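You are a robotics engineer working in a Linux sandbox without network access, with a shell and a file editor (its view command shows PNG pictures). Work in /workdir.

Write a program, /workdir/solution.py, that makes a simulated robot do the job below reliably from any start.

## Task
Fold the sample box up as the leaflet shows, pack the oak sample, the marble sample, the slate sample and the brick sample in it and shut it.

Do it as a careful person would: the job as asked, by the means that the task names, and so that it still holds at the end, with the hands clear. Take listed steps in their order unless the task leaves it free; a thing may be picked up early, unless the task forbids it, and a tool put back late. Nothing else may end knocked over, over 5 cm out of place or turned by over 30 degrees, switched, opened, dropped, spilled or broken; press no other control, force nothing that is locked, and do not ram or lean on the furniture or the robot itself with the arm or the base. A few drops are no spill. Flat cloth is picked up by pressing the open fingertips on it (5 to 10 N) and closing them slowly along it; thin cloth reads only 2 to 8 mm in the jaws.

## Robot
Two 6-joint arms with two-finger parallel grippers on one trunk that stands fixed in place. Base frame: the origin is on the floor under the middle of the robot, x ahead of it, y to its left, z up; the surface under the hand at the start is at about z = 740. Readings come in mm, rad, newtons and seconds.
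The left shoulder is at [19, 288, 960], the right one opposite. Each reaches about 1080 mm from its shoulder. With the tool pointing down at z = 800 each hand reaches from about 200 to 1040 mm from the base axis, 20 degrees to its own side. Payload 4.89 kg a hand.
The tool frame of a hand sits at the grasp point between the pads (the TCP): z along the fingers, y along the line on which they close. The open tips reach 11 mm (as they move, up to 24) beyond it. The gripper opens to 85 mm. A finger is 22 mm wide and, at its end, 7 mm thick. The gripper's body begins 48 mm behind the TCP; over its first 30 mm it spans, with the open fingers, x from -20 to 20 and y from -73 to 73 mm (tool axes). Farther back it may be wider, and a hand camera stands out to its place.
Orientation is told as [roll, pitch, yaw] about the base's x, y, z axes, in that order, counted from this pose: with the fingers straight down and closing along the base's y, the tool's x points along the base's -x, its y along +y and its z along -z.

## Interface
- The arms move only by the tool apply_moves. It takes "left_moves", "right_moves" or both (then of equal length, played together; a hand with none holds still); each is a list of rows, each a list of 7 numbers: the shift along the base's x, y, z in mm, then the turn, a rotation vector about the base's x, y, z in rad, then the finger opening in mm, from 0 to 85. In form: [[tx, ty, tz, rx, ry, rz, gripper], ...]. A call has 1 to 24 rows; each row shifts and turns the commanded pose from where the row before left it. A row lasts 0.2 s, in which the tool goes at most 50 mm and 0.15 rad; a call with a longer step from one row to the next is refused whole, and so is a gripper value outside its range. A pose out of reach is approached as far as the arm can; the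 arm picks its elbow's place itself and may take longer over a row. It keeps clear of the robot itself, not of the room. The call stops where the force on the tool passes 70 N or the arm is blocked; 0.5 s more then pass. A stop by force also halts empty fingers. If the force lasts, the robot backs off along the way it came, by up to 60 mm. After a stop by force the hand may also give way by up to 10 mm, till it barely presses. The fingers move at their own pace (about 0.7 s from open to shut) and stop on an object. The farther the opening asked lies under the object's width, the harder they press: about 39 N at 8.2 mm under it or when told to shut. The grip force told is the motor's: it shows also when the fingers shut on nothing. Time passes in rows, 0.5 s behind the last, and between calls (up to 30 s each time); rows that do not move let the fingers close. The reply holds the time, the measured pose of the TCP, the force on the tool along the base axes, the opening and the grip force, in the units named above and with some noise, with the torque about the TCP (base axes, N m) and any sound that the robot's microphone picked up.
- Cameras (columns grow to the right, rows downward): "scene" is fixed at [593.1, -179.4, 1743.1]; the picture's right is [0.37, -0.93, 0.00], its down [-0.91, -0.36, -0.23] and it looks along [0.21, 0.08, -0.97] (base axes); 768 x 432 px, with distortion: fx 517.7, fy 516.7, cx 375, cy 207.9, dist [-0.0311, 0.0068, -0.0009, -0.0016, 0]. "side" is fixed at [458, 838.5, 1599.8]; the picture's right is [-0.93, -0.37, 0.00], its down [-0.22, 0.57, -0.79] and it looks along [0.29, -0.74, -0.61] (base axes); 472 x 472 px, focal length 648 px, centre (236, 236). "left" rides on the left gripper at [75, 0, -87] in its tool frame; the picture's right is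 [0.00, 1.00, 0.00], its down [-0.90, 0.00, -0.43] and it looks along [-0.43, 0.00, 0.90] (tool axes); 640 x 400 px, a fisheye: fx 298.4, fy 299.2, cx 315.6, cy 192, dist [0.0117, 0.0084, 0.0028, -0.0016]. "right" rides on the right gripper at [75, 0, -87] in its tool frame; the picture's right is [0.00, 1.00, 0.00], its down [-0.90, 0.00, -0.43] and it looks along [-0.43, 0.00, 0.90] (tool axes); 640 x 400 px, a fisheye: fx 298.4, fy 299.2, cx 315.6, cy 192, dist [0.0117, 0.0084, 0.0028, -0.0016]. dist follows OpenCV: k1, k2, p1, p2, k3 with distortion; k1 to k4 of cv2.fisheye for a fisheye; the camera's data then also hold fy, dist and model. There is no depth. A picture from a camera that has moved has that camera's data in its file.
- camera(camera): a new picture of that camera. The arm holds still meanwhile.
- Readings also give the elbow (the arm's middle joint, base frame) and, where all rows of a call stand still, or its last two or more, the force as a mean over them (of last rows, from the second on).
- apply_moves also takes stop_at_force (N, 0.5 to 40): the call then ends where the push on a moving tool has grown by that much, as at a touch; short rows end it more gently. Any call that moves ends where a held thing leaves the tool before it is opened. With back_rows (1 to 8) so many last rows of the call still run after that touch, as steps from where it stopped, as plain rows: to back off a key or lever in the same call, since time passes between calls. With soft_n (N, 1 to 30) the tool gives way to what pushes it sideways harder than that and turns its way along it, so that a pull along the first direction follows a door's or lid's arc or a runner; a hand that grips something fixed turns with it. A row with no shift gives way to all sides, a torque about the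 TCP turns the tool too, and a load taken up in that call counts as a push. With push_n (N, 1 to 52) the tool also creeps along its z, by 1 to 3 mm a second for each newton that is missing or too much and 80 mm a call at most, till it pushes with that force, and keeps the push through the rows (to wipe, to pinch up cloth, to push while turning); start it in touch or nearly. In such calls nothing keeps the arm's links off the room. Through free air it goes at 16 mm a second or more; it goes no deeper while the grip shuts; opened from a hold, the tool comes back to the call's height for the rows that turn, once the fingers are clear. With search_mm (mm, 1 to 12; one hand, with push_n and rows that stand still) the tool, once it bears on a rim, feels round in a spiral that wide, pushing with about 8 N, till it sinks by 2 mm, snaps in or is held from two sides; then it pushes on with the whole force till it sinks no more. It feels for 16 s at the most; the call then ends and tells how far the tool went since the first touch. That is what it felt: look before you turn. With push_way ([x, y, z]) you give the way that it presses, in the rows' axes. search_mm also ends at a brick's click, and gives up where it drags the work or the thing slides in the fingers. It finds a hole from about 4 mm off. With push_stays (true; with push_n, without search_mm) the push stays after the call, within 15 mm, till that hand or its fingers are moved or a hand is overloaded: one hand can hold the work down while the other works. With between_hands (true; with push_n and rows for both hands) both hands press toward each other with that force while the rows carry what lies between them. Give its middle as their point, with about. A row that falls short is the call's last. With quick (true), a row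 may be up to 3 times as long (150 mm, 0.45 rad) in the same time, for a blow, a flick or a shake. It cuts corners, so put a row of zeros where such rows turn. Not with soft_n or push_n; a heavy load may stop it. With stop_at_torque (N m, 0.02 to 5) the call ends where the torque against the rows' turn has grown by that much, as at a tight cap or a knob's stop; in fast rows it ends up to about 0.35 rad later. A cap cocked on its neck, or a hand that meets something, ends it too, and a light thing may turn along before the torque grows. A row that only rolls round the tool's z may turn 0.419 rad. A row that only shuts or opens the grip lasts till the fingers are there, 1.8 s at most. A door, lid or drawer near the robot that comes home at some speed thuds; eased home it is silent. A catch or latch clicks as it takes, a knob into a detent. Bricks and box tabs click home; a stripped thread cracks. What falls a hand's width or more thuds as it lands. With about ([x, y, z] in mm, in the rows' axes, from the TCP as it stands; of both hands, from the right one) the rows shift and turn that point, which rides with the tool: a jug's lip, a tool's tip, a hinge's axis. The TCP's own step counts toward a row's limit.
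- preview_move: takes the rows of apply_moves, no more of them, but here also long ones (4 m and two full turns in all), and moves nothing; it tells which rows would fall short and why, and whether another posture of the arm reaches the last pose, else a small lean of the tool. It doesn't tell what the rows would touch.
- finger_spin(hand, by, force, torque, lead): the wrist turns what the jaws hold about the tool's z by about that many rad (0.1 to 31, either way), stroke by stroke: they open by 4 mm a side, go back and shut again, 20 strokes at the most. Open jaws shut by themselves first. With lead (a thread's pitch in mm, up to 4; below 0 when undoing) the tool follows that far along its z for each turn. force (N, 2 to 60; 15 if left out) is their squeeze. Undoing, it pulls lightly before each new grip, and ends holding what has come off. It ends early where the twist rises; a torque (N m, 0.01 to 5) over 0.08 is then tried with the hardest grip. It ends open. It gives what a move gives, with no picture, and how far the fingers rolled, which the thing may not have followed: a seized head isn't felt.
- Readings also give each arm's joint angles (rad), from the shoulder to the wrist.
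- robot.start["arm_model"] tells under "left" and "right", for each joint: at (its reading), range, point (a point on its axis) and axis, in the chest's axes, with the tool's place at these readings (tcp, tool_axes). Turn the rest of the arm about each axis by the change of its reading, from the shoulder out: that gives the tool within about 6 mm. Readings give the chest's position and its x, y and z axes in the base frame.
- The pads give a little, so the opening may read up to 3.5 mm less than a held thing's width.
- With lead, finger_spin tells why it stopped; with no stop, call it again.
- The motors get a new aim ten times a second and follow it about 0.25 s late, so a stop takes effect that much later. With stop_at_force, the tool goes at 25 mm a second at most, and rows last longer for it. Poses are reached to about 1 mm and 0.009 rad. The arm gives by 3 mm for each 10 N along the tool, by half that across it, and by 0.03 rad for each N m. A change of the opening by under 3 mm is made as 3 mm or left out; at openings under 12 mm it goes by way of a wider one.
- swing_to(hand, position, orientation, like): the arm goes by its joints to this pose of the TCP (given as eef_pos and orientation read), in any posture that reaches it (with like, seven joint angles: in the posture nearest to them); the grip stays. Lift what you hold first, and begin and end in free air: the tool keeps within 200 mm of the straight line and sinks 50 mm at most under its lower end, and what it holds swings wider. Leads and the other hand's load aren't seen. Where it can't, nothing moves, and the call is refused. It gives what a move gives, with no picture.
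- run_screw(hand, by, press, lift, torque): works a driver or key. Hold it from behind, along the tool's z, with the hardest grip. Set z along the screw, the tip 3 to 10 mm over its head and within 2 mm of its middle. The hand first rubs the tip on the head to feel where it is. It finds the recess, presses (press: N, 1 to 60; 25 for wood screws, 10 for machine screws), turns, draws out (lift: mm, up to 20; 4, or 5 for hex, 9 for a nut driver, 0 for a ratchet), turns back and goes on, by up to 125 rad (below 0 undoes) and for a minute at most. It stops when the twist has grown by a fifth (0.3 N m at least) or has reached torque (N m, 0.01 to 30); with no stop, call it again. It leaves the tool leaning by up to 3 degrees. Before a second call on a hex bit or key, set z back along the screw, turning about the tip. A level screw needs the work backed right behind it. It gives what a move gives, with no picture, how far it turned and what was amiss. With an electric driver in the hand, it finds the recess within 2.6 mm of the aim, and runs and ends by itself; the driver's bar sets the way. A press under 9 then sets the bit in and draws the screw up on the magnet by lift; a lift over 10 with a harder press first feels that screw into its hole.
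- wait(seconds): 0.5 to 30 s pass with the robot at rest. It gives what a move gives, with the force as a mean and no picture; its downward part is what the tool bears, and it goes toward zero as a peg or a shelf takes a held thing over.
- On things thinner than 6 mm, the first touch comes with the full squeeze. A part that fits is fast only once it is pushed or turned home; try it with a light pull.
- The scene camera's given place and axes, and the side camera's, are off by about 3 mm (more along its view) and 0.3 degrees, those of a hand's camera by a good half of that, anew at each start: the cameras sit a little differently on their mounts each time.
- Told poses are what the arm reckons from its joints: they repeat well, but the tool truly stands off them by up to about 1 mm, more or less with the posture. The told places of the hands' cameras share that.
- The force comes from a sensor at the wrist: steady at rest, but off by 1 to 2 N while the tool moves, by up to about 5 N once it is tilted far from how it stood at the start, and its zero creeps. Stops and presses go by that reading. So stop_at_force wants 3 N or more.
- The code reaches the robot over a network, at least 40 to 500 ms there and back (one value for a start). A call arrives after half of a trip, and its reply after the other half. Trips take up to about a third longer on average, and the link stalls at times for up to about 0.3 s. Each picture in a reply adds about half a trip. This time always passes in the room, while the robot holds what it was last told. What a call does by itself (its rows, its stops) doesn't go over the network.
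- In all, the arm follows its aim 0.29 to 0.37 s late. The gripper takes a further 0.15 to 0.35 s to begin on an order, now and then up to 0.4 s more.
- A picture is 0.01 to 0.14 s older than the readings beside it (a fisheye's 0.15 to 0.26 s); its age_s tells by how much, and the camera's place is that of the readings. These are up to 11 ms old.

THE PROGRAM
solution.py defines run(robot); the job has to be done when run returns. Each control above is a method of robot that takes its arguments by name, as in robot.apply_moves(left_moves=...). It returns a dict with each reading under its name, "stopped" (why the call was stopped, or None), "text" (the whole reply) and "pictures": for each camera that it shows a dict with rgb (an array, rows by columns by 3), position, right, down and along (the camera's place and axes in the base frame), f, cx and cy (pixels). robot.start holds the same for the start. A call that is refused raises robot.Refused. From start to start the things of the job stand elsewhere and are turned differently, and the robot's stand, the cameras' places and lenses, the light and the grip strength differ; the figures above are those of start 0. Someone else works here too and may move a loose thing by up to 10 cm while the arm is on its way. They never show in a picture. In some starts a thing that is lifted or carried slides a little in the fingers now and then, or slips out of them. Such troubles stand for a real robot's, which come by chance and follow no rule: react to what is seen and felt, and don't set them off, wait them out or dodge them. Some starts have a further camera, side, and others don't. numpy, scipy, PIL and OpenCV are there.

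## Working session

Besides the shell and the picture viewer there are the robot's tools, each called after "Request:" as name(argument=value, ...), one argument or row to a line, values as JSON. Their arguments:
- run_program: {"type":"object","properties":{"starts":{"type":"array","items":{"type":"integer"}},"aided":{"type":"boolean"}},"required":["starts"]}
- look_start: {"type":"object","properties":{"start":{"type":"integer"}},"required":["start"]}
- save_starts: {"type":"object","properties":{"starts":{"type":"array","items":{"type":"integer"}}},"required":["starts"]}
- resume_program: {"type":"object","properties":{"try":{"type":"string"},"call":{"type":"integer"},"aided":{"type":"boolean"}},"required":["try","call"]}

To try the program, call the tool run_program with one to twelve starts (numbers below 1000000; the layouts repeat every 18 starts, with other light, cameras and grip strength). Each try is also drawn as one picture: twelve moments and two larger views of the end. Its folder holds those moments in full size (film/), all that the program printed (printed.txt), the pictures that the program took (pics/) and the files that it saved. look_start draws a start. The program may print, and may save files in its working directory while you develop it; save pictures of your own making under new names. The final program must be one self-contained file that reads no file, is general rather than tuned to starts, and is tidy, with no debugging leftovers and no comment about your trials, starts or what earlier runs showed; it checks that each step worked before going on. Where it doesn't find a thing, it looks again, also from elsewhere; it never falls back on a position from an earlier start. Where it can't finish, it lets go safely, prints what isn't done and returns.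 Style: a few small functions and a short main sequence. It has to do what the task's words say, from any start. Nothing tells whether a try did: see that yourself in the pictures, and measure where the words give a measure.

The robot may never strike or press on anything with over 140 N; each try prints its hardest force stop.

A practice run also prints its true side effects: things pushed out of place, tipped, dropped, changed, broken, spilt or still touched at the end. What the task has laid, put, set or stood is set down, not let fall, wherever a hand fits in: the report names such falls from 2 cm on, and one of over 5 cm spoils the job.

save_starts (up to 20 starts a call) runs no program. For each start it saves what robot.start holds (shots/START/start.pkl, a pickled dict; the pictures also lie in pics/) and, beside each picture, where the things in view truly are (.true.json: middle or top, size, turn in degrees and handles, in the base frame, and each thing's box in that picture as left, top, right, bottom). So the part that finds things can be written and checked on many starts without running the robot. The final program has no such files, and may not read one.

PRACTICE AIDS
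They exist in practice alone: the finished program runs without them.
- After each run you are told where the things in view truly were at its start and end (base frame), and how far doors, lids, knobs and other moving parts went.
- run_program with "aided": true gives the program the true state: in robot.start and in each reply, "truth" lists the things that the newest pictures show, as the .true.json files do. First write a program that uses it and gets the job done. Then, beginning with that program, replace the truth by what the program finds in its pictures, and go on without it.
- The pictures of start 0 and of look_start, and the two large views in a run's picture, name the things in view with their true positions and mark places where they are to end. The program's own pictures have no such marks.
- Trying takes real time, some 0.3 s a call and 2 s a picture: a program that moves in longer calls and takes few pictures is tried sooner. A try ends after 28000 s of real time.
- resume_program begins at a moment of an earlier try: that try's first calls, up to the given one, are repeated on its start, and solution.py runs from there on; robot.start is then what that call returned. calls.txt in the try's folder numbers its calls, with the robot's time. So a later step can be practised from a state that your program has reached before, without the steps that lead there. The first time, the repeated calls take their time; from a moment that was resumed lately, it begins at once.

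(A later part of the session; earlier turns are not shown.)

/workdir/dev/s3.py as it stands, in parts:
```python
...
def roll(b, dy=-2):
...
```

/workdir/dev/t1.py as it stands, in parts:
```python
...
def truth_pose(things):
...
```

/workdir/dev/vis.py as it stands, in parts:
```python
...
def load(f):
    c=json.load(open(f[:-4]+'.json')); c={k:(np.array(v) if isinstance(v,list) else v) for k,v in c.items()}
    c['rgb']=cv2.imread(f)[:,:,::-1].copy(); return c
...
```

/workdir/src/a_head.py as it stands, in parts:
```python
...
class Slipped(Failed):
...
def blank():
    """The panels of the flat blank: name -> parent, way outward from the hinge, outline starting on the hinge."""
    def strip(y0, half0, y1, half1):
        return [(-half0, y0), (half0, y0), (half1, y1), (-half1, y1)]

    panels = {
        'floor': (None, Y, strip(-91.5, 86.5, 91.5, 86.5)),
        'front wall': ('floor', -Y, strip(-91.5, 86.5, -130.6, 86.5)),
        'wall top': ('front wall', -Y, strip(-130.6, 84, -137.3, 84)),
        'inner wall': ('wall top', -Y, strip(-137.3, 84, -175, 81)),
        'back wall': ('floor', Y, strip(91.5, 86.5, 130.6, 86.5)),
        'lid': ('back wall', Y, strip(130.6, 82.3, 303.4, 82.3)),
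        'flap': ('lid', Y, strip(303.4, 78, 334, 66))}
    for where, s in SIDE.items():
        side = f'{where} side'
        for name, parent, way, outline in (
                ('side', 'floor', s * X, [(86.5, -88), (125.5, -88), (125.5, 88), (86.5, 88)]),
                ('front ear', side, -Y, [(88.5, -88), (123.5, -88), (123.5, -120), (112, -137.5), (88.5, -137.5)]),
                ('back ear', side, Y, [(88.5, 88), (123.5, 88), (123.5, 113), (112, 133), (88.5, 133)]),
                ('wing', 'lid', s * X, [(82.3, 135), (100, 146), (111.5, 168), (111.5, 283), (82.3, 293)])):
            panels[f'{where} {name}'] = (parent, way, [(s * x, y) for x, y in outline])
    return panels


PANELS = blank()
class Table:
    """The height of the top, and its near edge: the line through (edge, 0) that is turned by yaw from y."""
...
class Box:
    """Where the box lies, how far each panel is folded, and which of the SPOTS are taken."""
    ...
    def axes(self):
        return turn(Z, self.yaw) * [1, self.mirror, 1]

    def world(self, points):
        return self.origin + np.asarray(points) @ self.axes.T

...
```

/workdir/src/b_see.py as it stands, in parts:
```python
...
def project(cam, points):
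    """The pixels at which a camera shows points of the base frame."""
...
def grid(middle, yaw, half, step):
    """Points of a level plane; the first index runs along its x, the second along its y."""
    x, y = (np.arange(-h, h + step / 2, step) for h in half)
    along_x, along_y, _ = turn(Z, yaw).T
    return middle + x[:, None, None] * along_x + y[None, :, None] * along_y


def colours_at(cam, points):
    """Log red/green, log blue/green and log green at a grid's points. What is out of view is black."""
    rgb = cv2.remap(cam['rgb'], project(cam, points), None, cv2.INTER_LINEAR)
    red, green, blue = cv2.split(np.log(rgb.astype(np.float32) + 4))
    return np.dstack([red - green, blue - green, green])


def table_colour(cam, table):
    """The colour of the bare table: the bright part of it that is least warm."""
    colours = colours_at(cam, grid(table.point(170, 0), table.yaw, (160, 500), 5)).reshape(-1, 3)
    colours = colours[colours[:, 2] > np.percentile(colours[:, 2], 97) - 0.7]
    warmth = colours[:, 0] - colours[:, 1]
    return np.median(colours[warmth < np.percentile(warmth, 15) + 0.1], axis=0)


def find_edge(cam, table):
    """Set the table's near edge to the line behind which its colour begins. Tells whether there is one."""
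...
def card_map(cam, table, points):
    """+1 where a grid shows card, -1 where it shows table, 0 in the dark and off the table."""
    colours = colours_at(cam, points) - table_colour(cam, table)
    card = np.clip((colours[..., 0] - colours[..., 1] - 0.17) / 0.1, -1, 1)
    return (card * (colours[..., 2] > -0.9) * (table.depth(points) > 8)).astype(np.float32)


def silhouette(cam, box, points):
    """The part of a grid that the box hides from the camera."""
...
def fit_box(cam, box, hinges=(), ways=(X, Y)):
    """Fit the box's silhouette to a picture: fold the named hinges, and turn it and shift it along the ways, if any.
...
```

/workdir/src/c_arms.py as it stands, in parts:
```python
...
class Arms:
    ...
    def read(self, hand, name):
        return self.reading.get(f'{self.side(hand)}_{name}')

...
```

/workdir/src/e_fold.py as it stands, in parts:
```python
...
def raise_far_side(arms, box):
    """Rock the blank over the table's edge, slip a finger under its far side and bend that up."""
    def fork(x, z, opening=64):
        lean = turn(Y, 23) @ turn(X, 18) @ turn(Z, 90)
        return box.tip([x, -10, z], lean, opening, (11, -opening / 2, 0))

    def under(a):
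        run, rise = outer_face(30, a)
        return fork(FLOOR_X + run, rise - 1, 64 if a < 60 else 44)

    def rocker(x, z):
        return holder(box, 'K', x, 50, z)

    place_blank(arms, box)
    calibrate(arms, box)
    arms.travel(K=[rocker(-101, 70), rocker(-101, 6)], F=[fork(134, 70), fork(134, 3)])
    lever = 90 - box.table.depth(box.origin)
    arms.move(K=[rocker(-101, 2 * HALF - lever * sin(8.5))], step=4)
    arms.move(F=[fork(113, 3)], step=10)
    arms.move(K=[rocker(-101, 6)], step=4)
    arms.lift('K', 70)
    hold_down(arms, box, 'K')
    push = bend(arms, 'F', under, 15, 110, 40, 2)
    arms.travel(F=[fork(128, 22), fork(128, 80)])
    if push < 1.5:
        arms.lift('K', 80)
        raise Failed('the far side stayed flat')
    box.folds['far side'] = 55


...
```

```bash
cd /workdir; grep -l pinch runs/*/printed.txt; for r in 018 019 020 021; do echo == $r; cat runs/${r}*/printed.txt | cut -c1-220 | head -70; done
```

```text
runs/016_start0/printed.txt
runs/019_start0/printed.txt
runs/023_start0/printed.txt
runs/024_start0/printed.txt
== 018
    [653.0, -81.0, 741.0] -1.0 0 fwall 50, Lbear -19, Lfear 87, Lside 85, Rbear -12, Rfear 86, Rside 83
wall 122.6  |F [   0.2 -106.1   71.1] F[-1.8 -1.7 -0.7] g0.0
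    [653.0, -81.0, 741.0] -1.0 0 fwall 84, inner wall 2, Lbear -19, Lfear 88, Lside 85, Rbear -12, Rfear 88, Rside 83, wall top 3
135 124.4  |F [  0.3 -72.   68.5] F[-1.8 -5.2  1.3] g0.0
    [653.0, -81.0, 741.0] -1.0 0 fwall 92, inner wall 13, Lbear -19, Lfear 113, Lside 84, Rbear -12, Rfear 106, Rside 82, wall top 26
180 126.2  |F [  0.5 -56.2  48. ] F[-2.5 -5.7  7.3] g0.0
    [653.0, -81.0, 741.0] -1.0 0 fwall 92, inner wall 14, Lbear -19, Lfear 114, Lside 84, Rbear -12, Rfear 107, Rside 83, wall top 66
200 127.8  |F [  0.6 -55.6  42.1] F[-4.6 -3.7 14.3] g0.0
    [653.0, -81.0, 741.0] -1.0 0 fwall 92, inner wall 32, Lbear -19, Lfear 111, Lside 84, Rbear -12, Rfear 106, Rside 84, wall top 62
220 129.4  |F [  0.7 -56.8  38.6] F[-5.4 -4.4 24.2] g0.0
    [653.0, -81.0, 741.0] -1.0 0 fwall 92, inner wall 48, Lbear -19, Lfear 110, Lside 85, Rbear -12, Rfear 104, Rside 84, wall top 54
held 135.5  |F [  0.6 -56.1  29.5] F[ 0.1 -0.1  4.5] g0.0
    [653.0, -81.0, 741.0] -1.0 0 fwall 53, inner wall 28, Lbear -19, Lfear 87, Lside 88, Rbear -12, Rfear 86, Rside 86, wall top 36
== 019
    [653.0, -81.0, 741.0] -1.0 0 fwall 53, inner wall 28, Lbear -19, Lfear 87, Lside 88, Rbear -12, Rfear 86, Rside 86, wall top 36
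wall 141.3  |F [  0.5 -90.6  52.3] F[-2.4 -1.7  0.4] g41.7
    [653.0, -81.0, 741.0] -1.0 0 fwall 77, inner wall 30, Lbear -19, Lfear 88, Lside 88, Rbear -12, Rfear 88, Rside 86, wall top 41
180 143.1  |F [  0.7 -78.1  32.1] F[-1.5 -0.4  2.9] g42.0
    [653.0, -81.0, 741.0] -1.0 0 fwall 83, inner wall 43, Lbear -19, Lfear 89, Lside 88, Rbear -12, Rfear 88, Rside 86, wall top 58
   !! ['stopped in row 6 (right hand): the held thing left the tool; the commanded pose is now the measured one']
30 145.9 ['stopped in row 6 (right hand): the held thing left the tool; the commanded pose is now the measured one'] |F [  0.3 -78.1  27.2] F[ 0.  -0.3  3.1] g32.4
    [653.0, -81.0, 741.0] -1.0 0 fwall 89, inner wall 49, Lbear -19, Lfear 89, Lside 88, Rbear -12, Rfear 92, Rside 86, wall top 68
54 148.1  |F [  0.3 -81.6  18.9] F[-0.2 -0.1  6.2] g25.2
    [653.0, -81.0, 741.0] -1.0 0 fwall 87, inner wall 58, Lbear -19, Lfear 89, Lside 88, Rbear -12, Rfear 89, Rside 88, wall top 85
78 150.0  |F [  0.5 -85.5  16.7] F[-2.1  2.1  8.9] g17.1
    [653.0, -81.0, 741.0] -1.0 0 fwall 88, inner wall 75, Lbear -19, Lfear 89, Lside 88, Rbear -12, Rfear 89, Rside 88, wall top 87
90 151.6  |F [  0.6 -85.6  16.7] F[-1.5  3.9  9.8] g17.1
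    [653.0, -81.0, 741.0] -1.0 0 fwall 88, inner wall 75, Lbear -19, Lfear 89, Lside 88, Rbear -12, Rfear 89, Rside 88, wall top 87
pinch 153.7  |F [  0.6 -85.8  16.9] F[-1.9  2.7 12.6] g16.8
    [653.0, -81.0, 741.0] 0.0 0 fwall 88, inner wall 77, Lbear -19, Lfear 89, Lside 88, Rbear -12, Rfear 89, Rside 88, wall top 86
== 020
    [653.0, -81.0, 741.0] 0.0 0 fwall 88, inner wall 77, Lbear -19, Lfear 89, Lside 88, Rbear -12, Rside 88, wall top 86
3 155.5  |F [ -1.  -85.9  16.8] F[0.1 3.9 5. ] g16.5
    [653.0, -81.0, 741.0] 0.0 0 fwall 88, inner wall 81, Lbear -19, Lfear 89, Lside 88, Rbear -12, Rside 88, wall top 83
2 157.3  |F [ -0.9 -86.6  16.9] F[-1.3  3.2  1.6] g15.3
    [653.0, -81.0, 741.0] 0.0 0 fwall 88, inner wall 88, Lbear -19, Lfear 89, Lside 88, Rbear -12, Rside 88, wall top 79
2 159.7  |F [ -1.3 -88.9  17.6] F[-2.2 -1.7 -1.2] g9.6
    [653.0, -82.0, 741.0] -1.0 0 fwall 90, inner wall 109, Lbear -19, Lfear 90, Lside 88, Rbear -12, Rside 88, wall top 71
push 162.6  |F [ -1.2 -88.9  17.6] F[-7.9 -3.2 19.6] g9.3
    [653.0, -81.0, 741.0] 0.0 0 fwall 90, inner wall 109, Lbear -19, Lfear 90, Lside 88, Rbear -12, Rside 88, wall top 71
    [653.0, -81.0, 741.0] 0.0 0 fwall 90, inner wall 107, Lbear -19, Lfear 90, Lside 88, Rbear -12, Rside 88, wall top 72
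== 021
    [653.0, -81.0, 741.0] 0.0 0 fwall 90, inner wall 107, Lbear -19, Lfear 90, Lside 88, Rbear -12, Rside 88, wall top 72
    [653.0, -81.0, 741.0] 0.0 0 fwall 90, inner wall 107, Lbear -19, Lfear 90, Lside 88, Rbear -12, Rside 88, wall top 72
   !! ['heard: click, click']
10 171.2 ['heard: click, click'] |F [ -0.3 -87.7  42. ] F[-3.9 -1.8  9.5] g0.0
    [653.0, -82.0, 741.0] 0.0 0 fwall 90, inner wall 98, Lbear -19, Lfear 90, Lside 88, Rbear -12, Rside 88, wall top 81
25 173.6  |F [ -0.2 -87.6  41.5] F[-5.9  0.2 24.2] g0.0
    [653.0, -82.0, 741.0] 0.0 0 fwall 90, inner wall 95, Lbear -19, Lfear 90, Lside 89, Rbear -12, Rside 88, wall top 84
40 176.0  |F [  0.3 -86.9  40.8] F[-10.9  -1.5  39.7] g0.0
    [653.0, -82.0, 741.0] 0.0 0 fwall 91, inner wall 89, Lbear -19, Lfear 90, Lside 89, Rbear -12, Rside 89, wall top 90
clock: 176.0
left_eef_pos: [662.4, -27.7, 764.9]
left_orientation: [-0.448, -0.012, -0.013]
left_ft_force: [3.3, 0.1, 29.9]
left_mean force: [3.35, -0.3, 29.08]
left_still pressing with: 30
left_torque: [-0.1, 0.16, 0.03]
left_opening: 0.0
left_finger_force: 31.4
left_joint angles: [0.323, 0.82, 0.0, 1.559, 2.536, 1.148, 0.34]
left_elbow: [353.0, 315.2, 1250.0]
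right_eef_pos: [653.3, -167.9, 805.0]
right_orientation: [0.002, 0.0, 0.002]
right_ft_force: [-10.9, -1.5, 39.7]
right_mean force: [-10.09, -0.5, 37.2]
right_torque: [-0.04, 0.27, 0.03]
right_opening: 0.0
right_finger_force: 29.1
right_joint angles: [0.19, 0.604, 0.0, 1.705, 2.309, 1.569, 0.19]
right_elbow: [296.1, -366.9, 1310.2]
right joints allow a turn about the tool's z of: [2.793, -3.142]
chest position: [-1.4, 0.2, 960.1]
chest axes: [[1.0, 0.0, 0.0017], [0.0, 1.0, -0.0003], [-0.0017, 0.0003, 1.0]]
    [653.0, -82.0, 741.0] 0.0 0 fwall 89, inner wall 89, Lbear -19, Lfear 90, Lside 89, Rbear -12, Rside 89, wall top 90
    [653.0, -82.0, 741.0] 0.0 0 fwall 89, inner wall 89, Lbear -19, Lfear 90, Lside 89, Rbear -12, Rfear 90, Rside 89, wall top 90
```

View /workdir/start0/pics/000_scene.png

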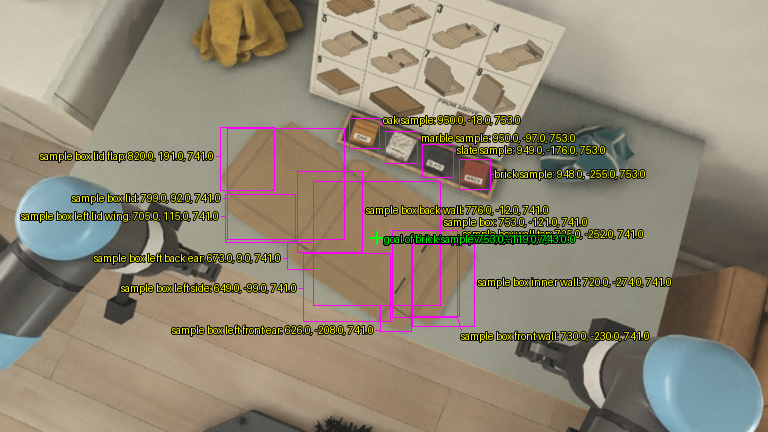

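```bash
cd /workdir; cat dev/t3.py | head -40; cat runs/028_start6/pics/037_right.json; cat runs/028_start6/calls.txt | sed -n '18,42p' | cut -c1-150
```

```text
import sys, json, pickle, glob, time; sys.path.insert(0,'dev')
from t1 import truth_pose
import vis
exec(open('src/a_head.py').read()+open('src/b_see.py').read())
np.set_printoptions(precision=1, suppress=True)
for s in range(18):
    st=pickle.load(open(f'shots/{s}/start.pkl','rb')); cam=st['pictures']['scene']
    th=sum([json.load(open(f))['things'] for f in glob.glob(f'shots/{s}/pics/*.true.json')],[])
    T={t['name']:t for t in th}
    tp=truth_pose(th); tp[2]=(tp[2]+90)%180-90
    table=Table(); find_edge(cam,table)
    b,q=search_box(cam,Box(table),(1,-1)); t2=time.time()
    out=f'{s}'
    for n in SAMPLE_COLOURS:
        sc,p,yaw=match_sample(cam,table,n,table.point(205,0,21),(195,400),2); t=T[n+' sample']
        c2=dict(cam); c2['rgb']=cam['rgb'].copy(); uv=project(cam,p[None,None])[0,0]; cv2.circle(c2['rgb'],tuple(np.int32(uv)),15,(120,120,120),-1)
        sc2,p2,_=match_sample(c2,table,n,table.point(205,0,21),(195,400),2)
        out+=f" |{n[:2]} {sc:.2f} {(p[:2]-t['centre'][:2]-(b.place-tp)[:2]).round().astype(int)} {(yaw-t['yaw']+45)%90-45:.0f} ({sc2:.2f} {np.linalg.norm(p2-p):.0f})"
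    print(out, f't {(time.time()-t2)/8:.1f}')
table=Table()
for f in ('204_right','214_right','224_right','234_right','202_scene'):
    cam=vis.load(f'runs/024_start0/pics/{f}.png'); out=f
    for n,c,a in (('brick',(948,-255),5),('slate',(949,-176),-2),('marble',(950,-97),-4),('oak',(950,-18),3)):
        sc,p,yaw=match_sample(cam,table,n,np.array([*c,761.]),(30,30),1); out+=f' |{n[:2]} {sc:.2f} {p[:2]-c} {yaw-a}'
    print(out)
cam=vis.load(f'runs/024_start0/pics/243_scene.png')
for n in SAMPLE_COLOURS: print(n, match_sample(cam,table,n,table.point(205,0,21),(195,400),2), match_sample(cam,table,n,table.point(305,0,21),(95,400),2))
{"position": [738.0, -14.9, 1019.6], "right": [-0.0102, 0.9999, -0.0051], "down": [0.9536, 0.0113, 0.3009], "along": [0.3009, -0.0018, -0.9536], "f": 298.4, "cx": 315.6, "cy": 192.0, "fy": 299.2, "dist": [0.0117, 0.0084, 0.0028, -0.0016], "model": "fisheye", "age_s": 0.249}18 51.4 s apply_moves
19 56.5 s apply_moves
20 56.7 s camera
21 62.6 s apply_moves
22 63.5 s apply_moves
23 66.7 s apply_moves
24 68.1 s apply_moves
25 70.0 s apply_moves
26 70.2 s camera
27 74.6 s apply_moves
28 76.8 s apply_moves
29 78.2 s apply_moves
30 79.6 s apply_moves
31 80.7 s apply_moves
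32 82.5 s apply_moves
33 84.2 s apply_moves
34 86.0 s apply_moves
35 89.0 s apply_moves
36 91.6 s wait
37 94.9 s apply_moves
38 96.0 s wait
39 97.4 s apply_moves
40 97.5 s camera
41 101.4 s apply_moves
42 101.5 s camera
```

```bash
cd /workdir; cat > dev/ov.py <<'E'
import sys, json; sys.path.insert(0,'dev')
import vis
exec(open('src/a_head.py').read()+open('src/b_see.py').read())
table=Table(); table.edge=650
outs=[]
for f in ('024_left','029_right','037_right'):
    cam=vis.load(f'runs/028_start6/pics/{f}.png')
    b=Box(table); b.origin=np.array([698.85,-76.3,740.]); b.yaw=0.55
    st=0.4
    pts=grid(b.world([0,80,2.7]),b.yaw,(135,270),st)
    im=cv2.remap(cam['rgb'],project(cam,pts),None,cv2.INTER_CUBIC)[::-1].copy()
    for n,(p,w,o) in PANELS.items():
        o=np.array(o); q=np.c_[(o[:,1]-80+270)/st,(135-o[:,0])/st]
        for a,c in zip(q,np.roll(q,-1,0)):
            for t in np.linspace(0,1,max(2,int(np.linalg.norm(a-c)/14))):
                cv2.circle(im,tuple(np.int32(np.round(a+(c-a)*t))),1,(255,0,255),-1)
    outs.append(im)
cv2.imwrite('v/ov.png',np.vstack(outs[1:])[...,::-1])
E
python3 dev/ov.py
```

```text
(no output)
```

View /workdir/v/ov.png

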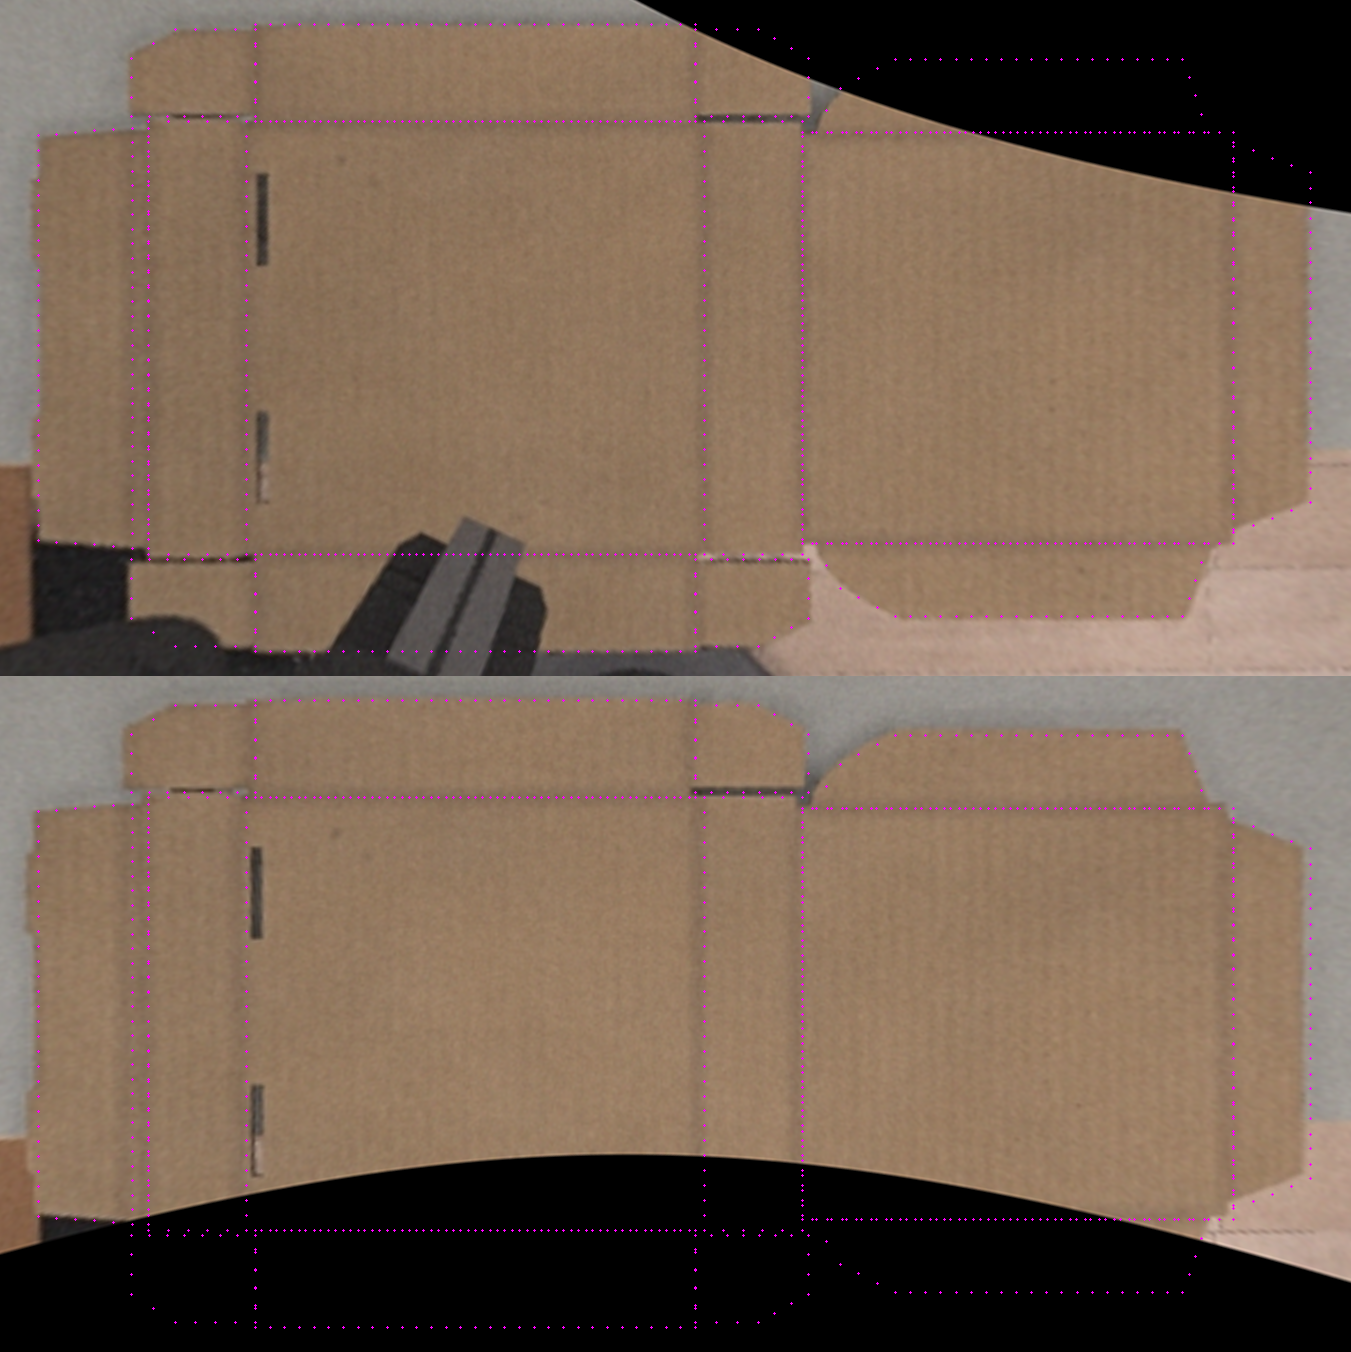

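```bash
cd /workdir; python3 - <<'E'
import re
p='src/a_head.py'; s=open(p).read()
s=s.replace("strip(-137.3, 84, -175, 81)","strip(-137.3, 84, -174, 81)")
s=s.replace("""                ('wing', 'lid',""","""                ('tab', 'inner wall', -Y, [(30, -174), (64, -174), (64, -177), (30, -177)]),
                ('wing', 'lid',""")
open(p,'w').write(s)
E
cat > dev/t5.py <<'E'
import sys, json; sys.path.insert(0,'dev')
import vis
exec(open('src/a_head.py').read()+open('src/b_see.py').read())
np.set_printoptions(precision=2, suppress=True)
table=Table(); table.edge=649.8; table.z=739.7
def load(f, shift=np.zeros(3)):
    cam=vis.load(f'runs/028_start6/pics/{f}.png'); cam['axes']=np.array([cam['right'], cam['down'], cam['along']])
    cam['position']=cam['position']+shift@cam['axes']; cam['rgb']=cam['rgb'].copy(); cam['rgb'][int(cam['cy'])+25:]=0
    return cam
def mk(x,y,yaw,**f):
    b=Box(table); b.origin=np.array([x,y,739.7]); b.yaw=yaw; b.folds.update({k.replace('_',' '):v for k,v in f.items()}); return b
r=[]
for f in ('024_left','029_right','037_right'):
    b=mk(698.85,-76.3,.55); cam=load(f); s,q=fit_box(cam,b,ways=(X,Y,Z)); print(f,s.origin-b.origin,s.yaw-b.yaw,q); r.append((cam['axes'],s))
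(ta,ts),(axes,seen)=r[1:]
level = (ta.T @ axes)[:2, :2]
error = np.linalg.solve(level - np.eye(2), (seen.origin - ts.origin)[:2]); origin=np.array([*(seen.origin[:2]+error),739.7]); sh=axes@(origin-seen.origin); print(origin-b.origin, sh)
for f,b,h in (('056_right',mk(693.8,-76.8,-.6,far_side=49),['far side']),('058_right',mk(694.2,-76.6,-.8,far_side=86,far_front_ear=-15,far_back_ear=-15),['far side']),('067_right',mk(697.4,-76.4,.3,far_side=86,far_front_ear=-15,far_back_ear=-15,near_side=87,near_front_ear=-15,near_back_ear=-15),[])):
    cam=load(f,sh); s,q=fit_box(cam,b,h); print(f,s.origin-b.origin,s.yaw-b.yaw,q)
    pts=grid(b.world([0,80,0]),b.yaw,(200,300),0.7); card=card_map(cam,table,pts); m=silhouette(cam,s,pts)
    im=cv2.remap(cam['rgb'],project(cam,pts),None,cv2.INTER_LINEAR); e=cv2.morphologyEx(m,cv2.MORPH_GRADIENT,np.ones((2,2)))>0
    c=np.uint8(np.dstack([127+127*card]*3)); im[e]=(255,0,255); c[e]=(255,0,255)
cv2.imwrite('v/ov.png',np.vstack([im[::-1][:420],c[::-1][:420]])[...,::-1])
E
python3 dev/t5.py
```

```text
024_left [ 0.05 -2.73  1.9 ] -0.07934487584644034 0.9627911177714642
029_right [-0.2  -0.25 -0.51] -0.11349675410822124 0.9778078589788392
037_right [ 0.94 -2.09 -0.15] -0.26230509060193036 0.9681528892764181
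[ 0.57 -1.04  0.  ] [ 1.05 -0.3  -0.26]
056_right [-0.31  3.69  0.  ] -0.12513576002332882 0.9965426929799102
058_right [ 5.78 -2.5   0.  ] 1.31072214496778 0.6940359898538508
067_right [-3.69 -1.88  0.  ] -1.1493047324446257 0.8753918558240792
```

View /workdir/v/ov.png

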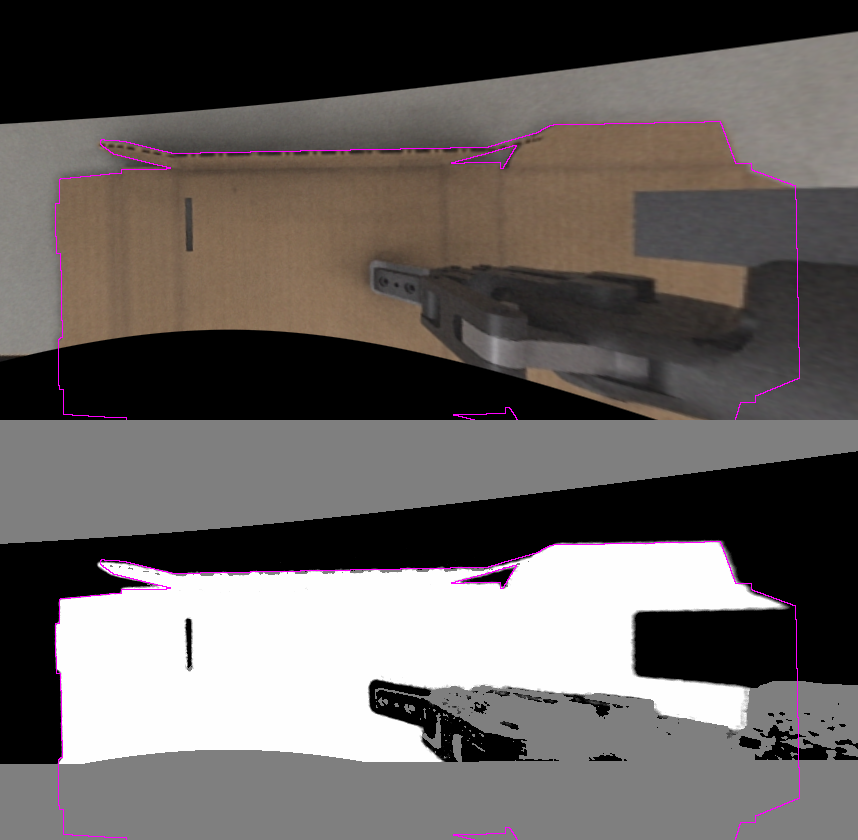

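```bash
cd /workdir; python3 - <<'E'
p='dev/t5.py'; s=open(p).read()
i=s.index("for f,b,h in"); j=s.index("\n",i)
s=s[:i]+"for f,b,h in (('058_right',mk(693.8,-76.8,-.6,far_side=49),['far side']),('067_right',mk(694.2,-76.6,-.8,far_side=86,far_front_ear=-15,far_back_ear=-15),['far side'])):"+s[j:]
open(p,'w').write(s)
E
python3 dev/t5.py
```

```text
024_left [ 0.05 -2.73  1.9 ] -0.07934487584644034 0.9627911177714642
029_right [-0.2  -0.25 -0.51] -0.11349675410822124 0.9778078589788392
037_right [ 0.94 -2.09 -0.15] -0.26230509060193036 0.9681528892764181
[ 0.57 -1.04  0.  ] [ 1.05 -0.3  -0.26]
058_right [ 0.92 -2.06  0.  ] -0.0974601972542265 0.8787600066262131
067_right [ 0.03 -2.01  0.  ] -0.06797752549031721 0.8755407765739573
```

```bash
cd /workdir; for t in 0.22 0.27; do sed "s/exec(open('src\/a_head.py').read()+open('src\/b_see.py').read())/exec(open('src\/a_head.py').read()+open('src\/b_see.py').read().replace('- 0.17) \/ 0.1','- $t) \/ 0.1'))/" dev/t5.py > /tmp/t5.py; echo $t; python3 /tmp/t5.py; done
cat > dev/t6.py <<'E'
import sys, json, pickle, glob, time; sys.path.insert(0,'dev')
from t1 import truth_pose
exec(open('src/a_head.py').read()+open('src/b_see.py').read())
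np.set_printoptions(precision=2, suppress=True)
for s in range(18):
    st=pickle.load(open(f'shots/{s}/start.pkl','rb'))
    th=sum([json.load(open(f))['things'] for f in glob.glob(f'shots/{s}/pics/*.true.json')],[])
    tp=truth_pose(th); table=Table(); find_edge(st['pictures']['scene'],table); out=str(s)
    for c in ('scene','left','right'):
        cam=st['pictures'][c]
        col=colours_at(cam,grid(np.array([*tp[:2],742]),tp[2],(70,70),5)).reshape(-1,3); col=col[col[:,2]>2]
        if len(col)>50:
            bare=table_colour(cam,table); col=np.median(col,axis=0)-bare; out+=f' | {c} warm {col[0]-col[1]:.2f} lum {col[2]:.2f}'
    print(out)
E
python3 dev/t6.py
```

```text
0.22
024_left [-0.21 -2.73  1.14] -0.028170729100650105 0.9633157778115428
029_right [-0.58 -0.31 -1.08] -0.06600241636443627 0.9681831250838653
037_right [ 0.59 -2.25 -0.85] -0.17596785577172303 0.9655261133254768
[ 0.22 -1.15  0.  ] [ 1.1  -0.08 -0.92]
058_right [ 0.49 -1.42  0.  ] -0.1314438676800409 0.8811259908293202
067_right [-0.52 -1.92  0.  ] -0.021040527672698928 0.8742514734693957
0.27
024_left [-0.53 -2.57  0.36] 0.012488600544136919 0.9566931187499201
029_right [-0.73 -0.27 -2.  ] -0.20002937536909438 0.9459769320815575
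037_right [ 0.09 -2.15 -1.6 ] -0.18351671603476005 0.9535620303575232
[-0.12 -1.12  0.  ] [ 1.03  0.3  -1.59]
058_right [ 0.39 -1.41  0.  ] -0.0924205281683621 0.8637367290888777
067_right [-0.5  -2.04  0.  ] -0.021733605360711894 0.8533576982708427
0 | scene warm 0.36 lum -0.19 | left warm 0.36 lum -0.21 | right warm 0.37 lum -0.19
1 | scene warm 0.37 lum -0.19 | left warm 0.36 lum -0.17 | right warm 0.34 lum -0.20
2 | scene warm 0.37 lum -0.16 | left warm 0.37 lum -0.16 | right warm 0.37 lum -0.16
3 | scene warm 0.37 lum -0.15 | left warm 0.35 lum -0.14 | right warm 0.36 lum -0.14
4 | scene warm 0.38 lum -0.21 | left warm 0.37 lum -0.22 | right warm 0.36 lum -0.23
5 | scene warm 0.36 lum -0.17 | left warm 0.36 lum -0.16 | right warm 0.35 lum -0.18
6 | scene warm 0.35 lum -0.16 | left warm 0.34 lum -0.18 | right warm 0.36 lum -0.14
7 | scene warm 0.37 lum -0.17 | left warm 0.32 lum -0.22 | right warm 0.38 lum -0.19
8 | scene warm 0.37 lum -0.18 | left warm 0.35 lum -0.20 | right warm 0.37 lum -0.19
9 | scene warm 0.36 lum -0.18 | left warm 0.04 lum -0.27 | right warm 0.36 lum -0.17
10 | scene warm 0.36 lum -0.19 | left warm 0.35 lum -0.19 | right warm 0.36 lum -0.19
11 | scene warm 0.36 lum -0.17 | left warm 0.36 lum -0.18 | right warm 0.36 lum -0.16
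12 | scene warm 0.37 lum -0.13 | left warm 0.37 lum -0.15 | right warm 0.05 lum -0.48
13 | scene warm 0.37 lum -0.17 | left warm 0.37 lum -0.17 | right warm 0.02 lum -0.90
14 | scene warm 0.35 lum -0.20 | left warm 0.35 lum -0.18 | right warm 0.35 lum -0.20
15 | scene warm 0.36 lum -0.14 | left warm 0.36 lum -0.15 | right warm 0.36 lum -0.15
16 | scene warm 0.36 lum -0.16 | left warm 0.36 lum -0.17 | right warm 0.35 lum -0.18
17 | scene warm 0.35 lum -0.13 | left warm 0.35 lum -0.17 | right warm 0.36 lum -0.15
```

```bash
cd /workdir; ls runs/028_start6/pics | tail -22; python3 -c "
from PIL import Image
for f in ('10_254s','11_302s'): print(Image.open(f'runs/028_start6/film/{f}.png').size)"; cat dev/grid.py
```

```text
067_right.json
067_right.png
070_right.json
070_right.png
081_right.json
081_right.png
082_right.json
082_right.png
091_right.json
091_right.png
099_right.json
099_right.png
107_right.json
107_right.png
117_right.json
117_right.png
166_right.json
166_right.png
168_right.json
168_right.png
171_right.json
171_right.png
(640, 400)
(640, 400)
import sys, cv2, numpy as np
# usage: grid.py out cols scale files...
out, cols, sc = sys.argv[1], int(sys.argv[2]), float(sys.argv[3])
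ims=[cv2.imread(f) for f in sys.argv[4:]]
ims=[cv2.resize(i,None,fx=sc,fy=sc,interpolation=cv2.INTER_CUBIC if sc>1 else cv2.INTER_AREA) for i in ims]
H=max(i.shape[0] for i in ims); W=max(i.shape[1] for i in ims)
rows=(len(ims)+cols-1)//cols
o=np.zeros((H*rows,W*cols,3),np.uint8)
for k,(i,f) in enumerate(zip(ims,sys.argv[4:])):
    y,x=H*(k//cols),W*(k%cols); o[y:y+i.shape[0],x:x+i.shape[1]]=i
    cv2.putText(o,f.split('/')[-1][:-4],(x+4,y+14),0,0.45,(0,255,255),1)
cv2.imwrite(out,o)
```

```bash
cd /workdir; R=runs/028_start6; python3 dev/grid.py v/g.png 2 1 $R/film/10_254s.png $R/film/11_302s.png $R/pics/117_right.png $R/pics/166_right.png
```

```text
(no output)
```

View /workdir/v/g.png

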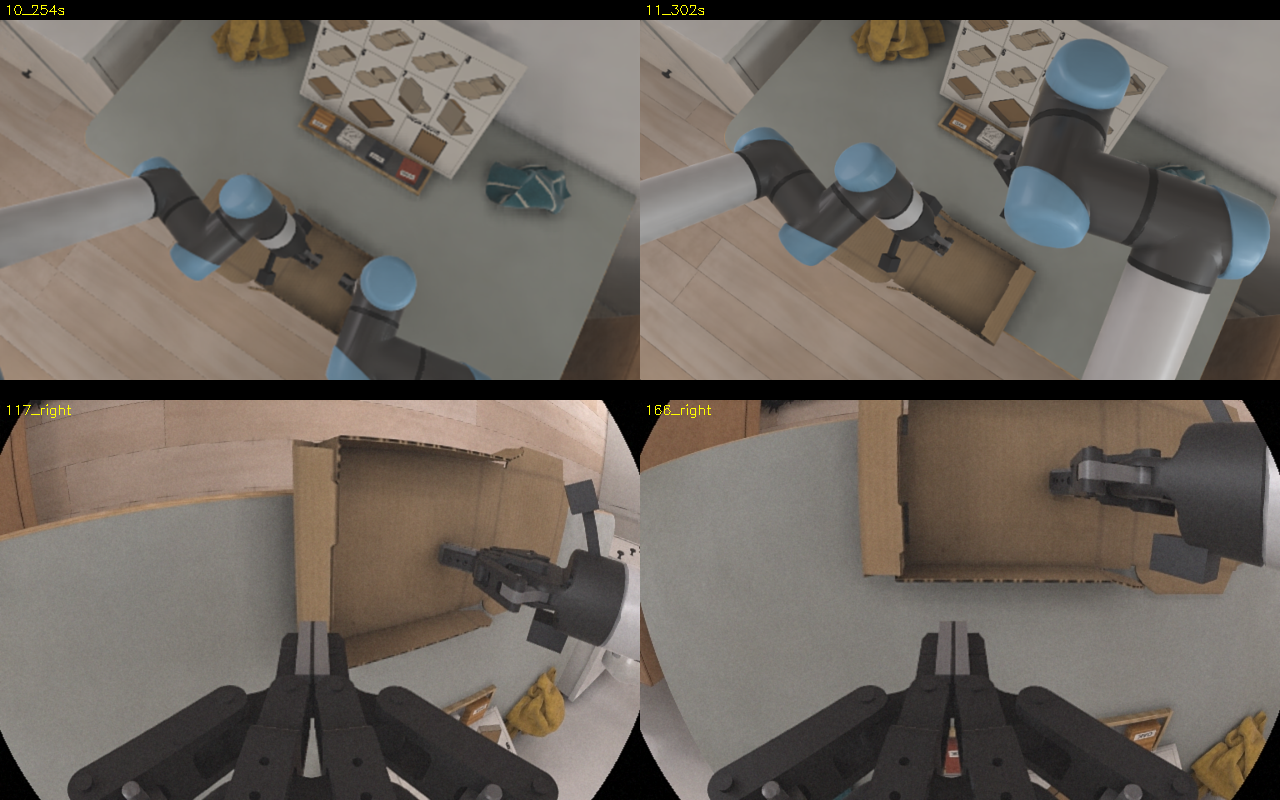

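```bash
cd /workdir; sed -n '50,76p' runs/028_start6/moves.txt | cut -c1-150; grep -n "mean force" -r runs/021_start0/printed.txt | head -3; python3 - <<'E'
import json
s=json.load(open('/workdir/runs/028_start6/states.json')); print({k:v['calls'] for k,v in s.items()})
E
sed -n '86,100p' runs/028_start6/calls.txt; tail -3 runs/028_start6/calls.txt
```

```text
58 148.5 apply_moves |F [ 88.8 -39.2 138.8] F[-0.6  0.4  0.8] g0.0 |K [12.5 45.5  3.9] F[ 1.1  0.8 29.4] g0.0 
[3] fold the near front ear
61 151.6 apply_moves |F [-124.6 -101.8   13.7] F[-0.9  0.1  0.9] g0.0 |K [10.2 45.5  3.9] F[ 0.6  1.5 31.4] g0.0 
62 157.0 apply_moves |F [-57.8 -61.5  13.8] F[-0.6 -0.3  0.4] g0.0 |K [10.1 45.5  3.8] F[ 0.5  1.  31. ] g0.0 
63 160.6 wait |F [-57.8 -61.5  13.8] F[-0.5  0.1  0.7] g0.0 |K [10.1 45.4  3.9] F[ 0.5  1.2 31.4] g0.0 
64 163.6 apply_moves |F [ -63.4 -119.1   13. ] F[-1.   0.1  0.7] g0.0 |K [10.1 45.4  3.9] F[ 0.7  1.7 31.1] g0.0 
65 164.8 wait |F [ -63.5 -119.1   12.8] F[-1.   0.3  0.7] g0.0 |K [10.1 45.5  3.8] F[ 0.5  1.1 31.4] g0.0 
66 165.9 apply_moves |F [ -63.6 -119.4   69.6] F[-1.  -0.2  0.4] g0.0 |K [10.1 45.4  3.9] F[ 0.7  1.6 30.7] g0.0 
[4] fold the far front ear
68 168.3 apply_moves |F [ 123.9 -101.7   12.9] F[-1.4  0.   0.9] g0.0 |K [10.  45.5  3.9] F[ 1.1  1.3 29.8] g0.0 
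69 173.7 apply_moves |F [ 57.5 -61.4  13.3] F[-1.6 -0.4  0.8] g0.0 |K [ 9.9 45.4  3.9] F[ 1.   1.  29.5] g0.0 
70 177.3 wait |F [ 57.6 -61.4  13.4] F[-1.6  0.1  0.8] g0.0 |K [ 9.9 45.4  3.9] F[ 1.   1.  29.5] g0.0 
71 180.3 apply_moves |F [  63.4 -119.1   13. ] F[-1.3  0.7  1.2] g0.0 |K [ 9.9 45.4  3.9] F[ 1.2  1.1 29.2] g0.0 
72 181.5 wait |F [  63.3 -119.    13. ] F[-1.3  0.6  1.1] g0.0 |K [ 9.8 45.4  3.9] F[ 0.8  1.1 29.4] g0.0 
73 182.6 apply_moves |F [  62.9 -118.5   68.9] F[-1.2  0.   0.6] g0.0 |K [ 9.8 45.4  3.9] F[ 1.3  1.1 28.9] g0.0 
[5] raise the front wall
75 186.4 apply_moves |F [ -70.5 -120.3  -23.1] F[-3.4 -0.7  1.1] g0.0 |K [ 9.8 45.4  3.9] F[ 0.3  0.9 29.7] g0.0 
76 190.2 apply_moves |F [ -66.2 -101.7   28.8] F[-1.3 -3.7 -1.2] g0.0 |K [ 9.9 45.4  3.9] F[ 0.8  1.  29.3] g0.0 
77 193.8 wait |F [ -66.2 -101.6   28.9] F[-1.7 -3.3 -0.9] g0.0 |K [ 9.9 45.4  3.9] F[ 0.9  1.  29.3] g0.0 
78 196.0 apply_moves |F [ -70.  -125.2    6.6] F[-0.6 -0.4  0.6] g0.0 |K [ 9.8 45.4  3.9] F[ 0.4  1.4 29.7] g0.0 
79 197.2 wait |F [ -70.  -125.1    6.7] F[-0.7 -0.4  0.4] g0.0 |K [ 9.8 45.4  3.9] F[ 0.9  1.1 29.5] g0.0 
80 199.1 apply_moves |F [-120.6 -160.1  106.5] F[-1.3 -0.5  0.5] g0.0 |K [ 9.8 45.4  3.9] F[ 1.2  1.8 29.1] g0.0 
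[6] crease the inner wall
82 202.6 apply_moves |F [   0.5 -159.6   22. ] F[-1.3  0.3  1.8] g0.0 |K [ 9.8 45.4  3.9] F[ 0.1  1.2 30.1] g0.0 
83 204.3 apply_moves |F [   0.  -117.2   68. ] F[-1.4 -0.8  0.3] g0.0 |K [ 9.8 45.4  3.9] F[ 0.9  0.8 29.4] g0.0 
84 207.7 apply_moves |F [  1.4 -57.8  43.7] F[-5.1 -4.5 12.8] g0.0 |K [ 9.7 45.4  3.9] F[ 1.4  0.9 28.8] g0.0 
85 212.4 wait |F [  1.4 -57.8  42.7] F[-2.7 -3.6  9.8] g0.0 |K [ 9.7 45.4  3.9] F[ 1.2  1.4 29.1] g0.0 
14:left_mean force: [3.35, -0.3, 29.08]
24:right_mean force: [-10.09, -0.5, 37.2]
{'0': 0, '1': 40, '2': 49, '3': 60, '4': 67, '5': 74, '6': 81, '7': 89}
86 215.3 s apply_moves
87 216.5 s wait
88 217.7 s apply_moves
89 217.8 s camera
90 219.7 s apply_moves
91 221.4 s apply_moves
92 222.8 s apply_moves
93 224.2 s apply_moves
94 225.9 s apply_moves
95 227.7 s apply_moves
96 229.5 s apply_moves
97 231.3 s apply_moves
98 233.0 s apply_moves
99 234.8 s apply_moves
100 237.7 s apply_moves
136 299.9 s apply_moves
137 300.1 s camera
138 301.7 s apply_moves
```

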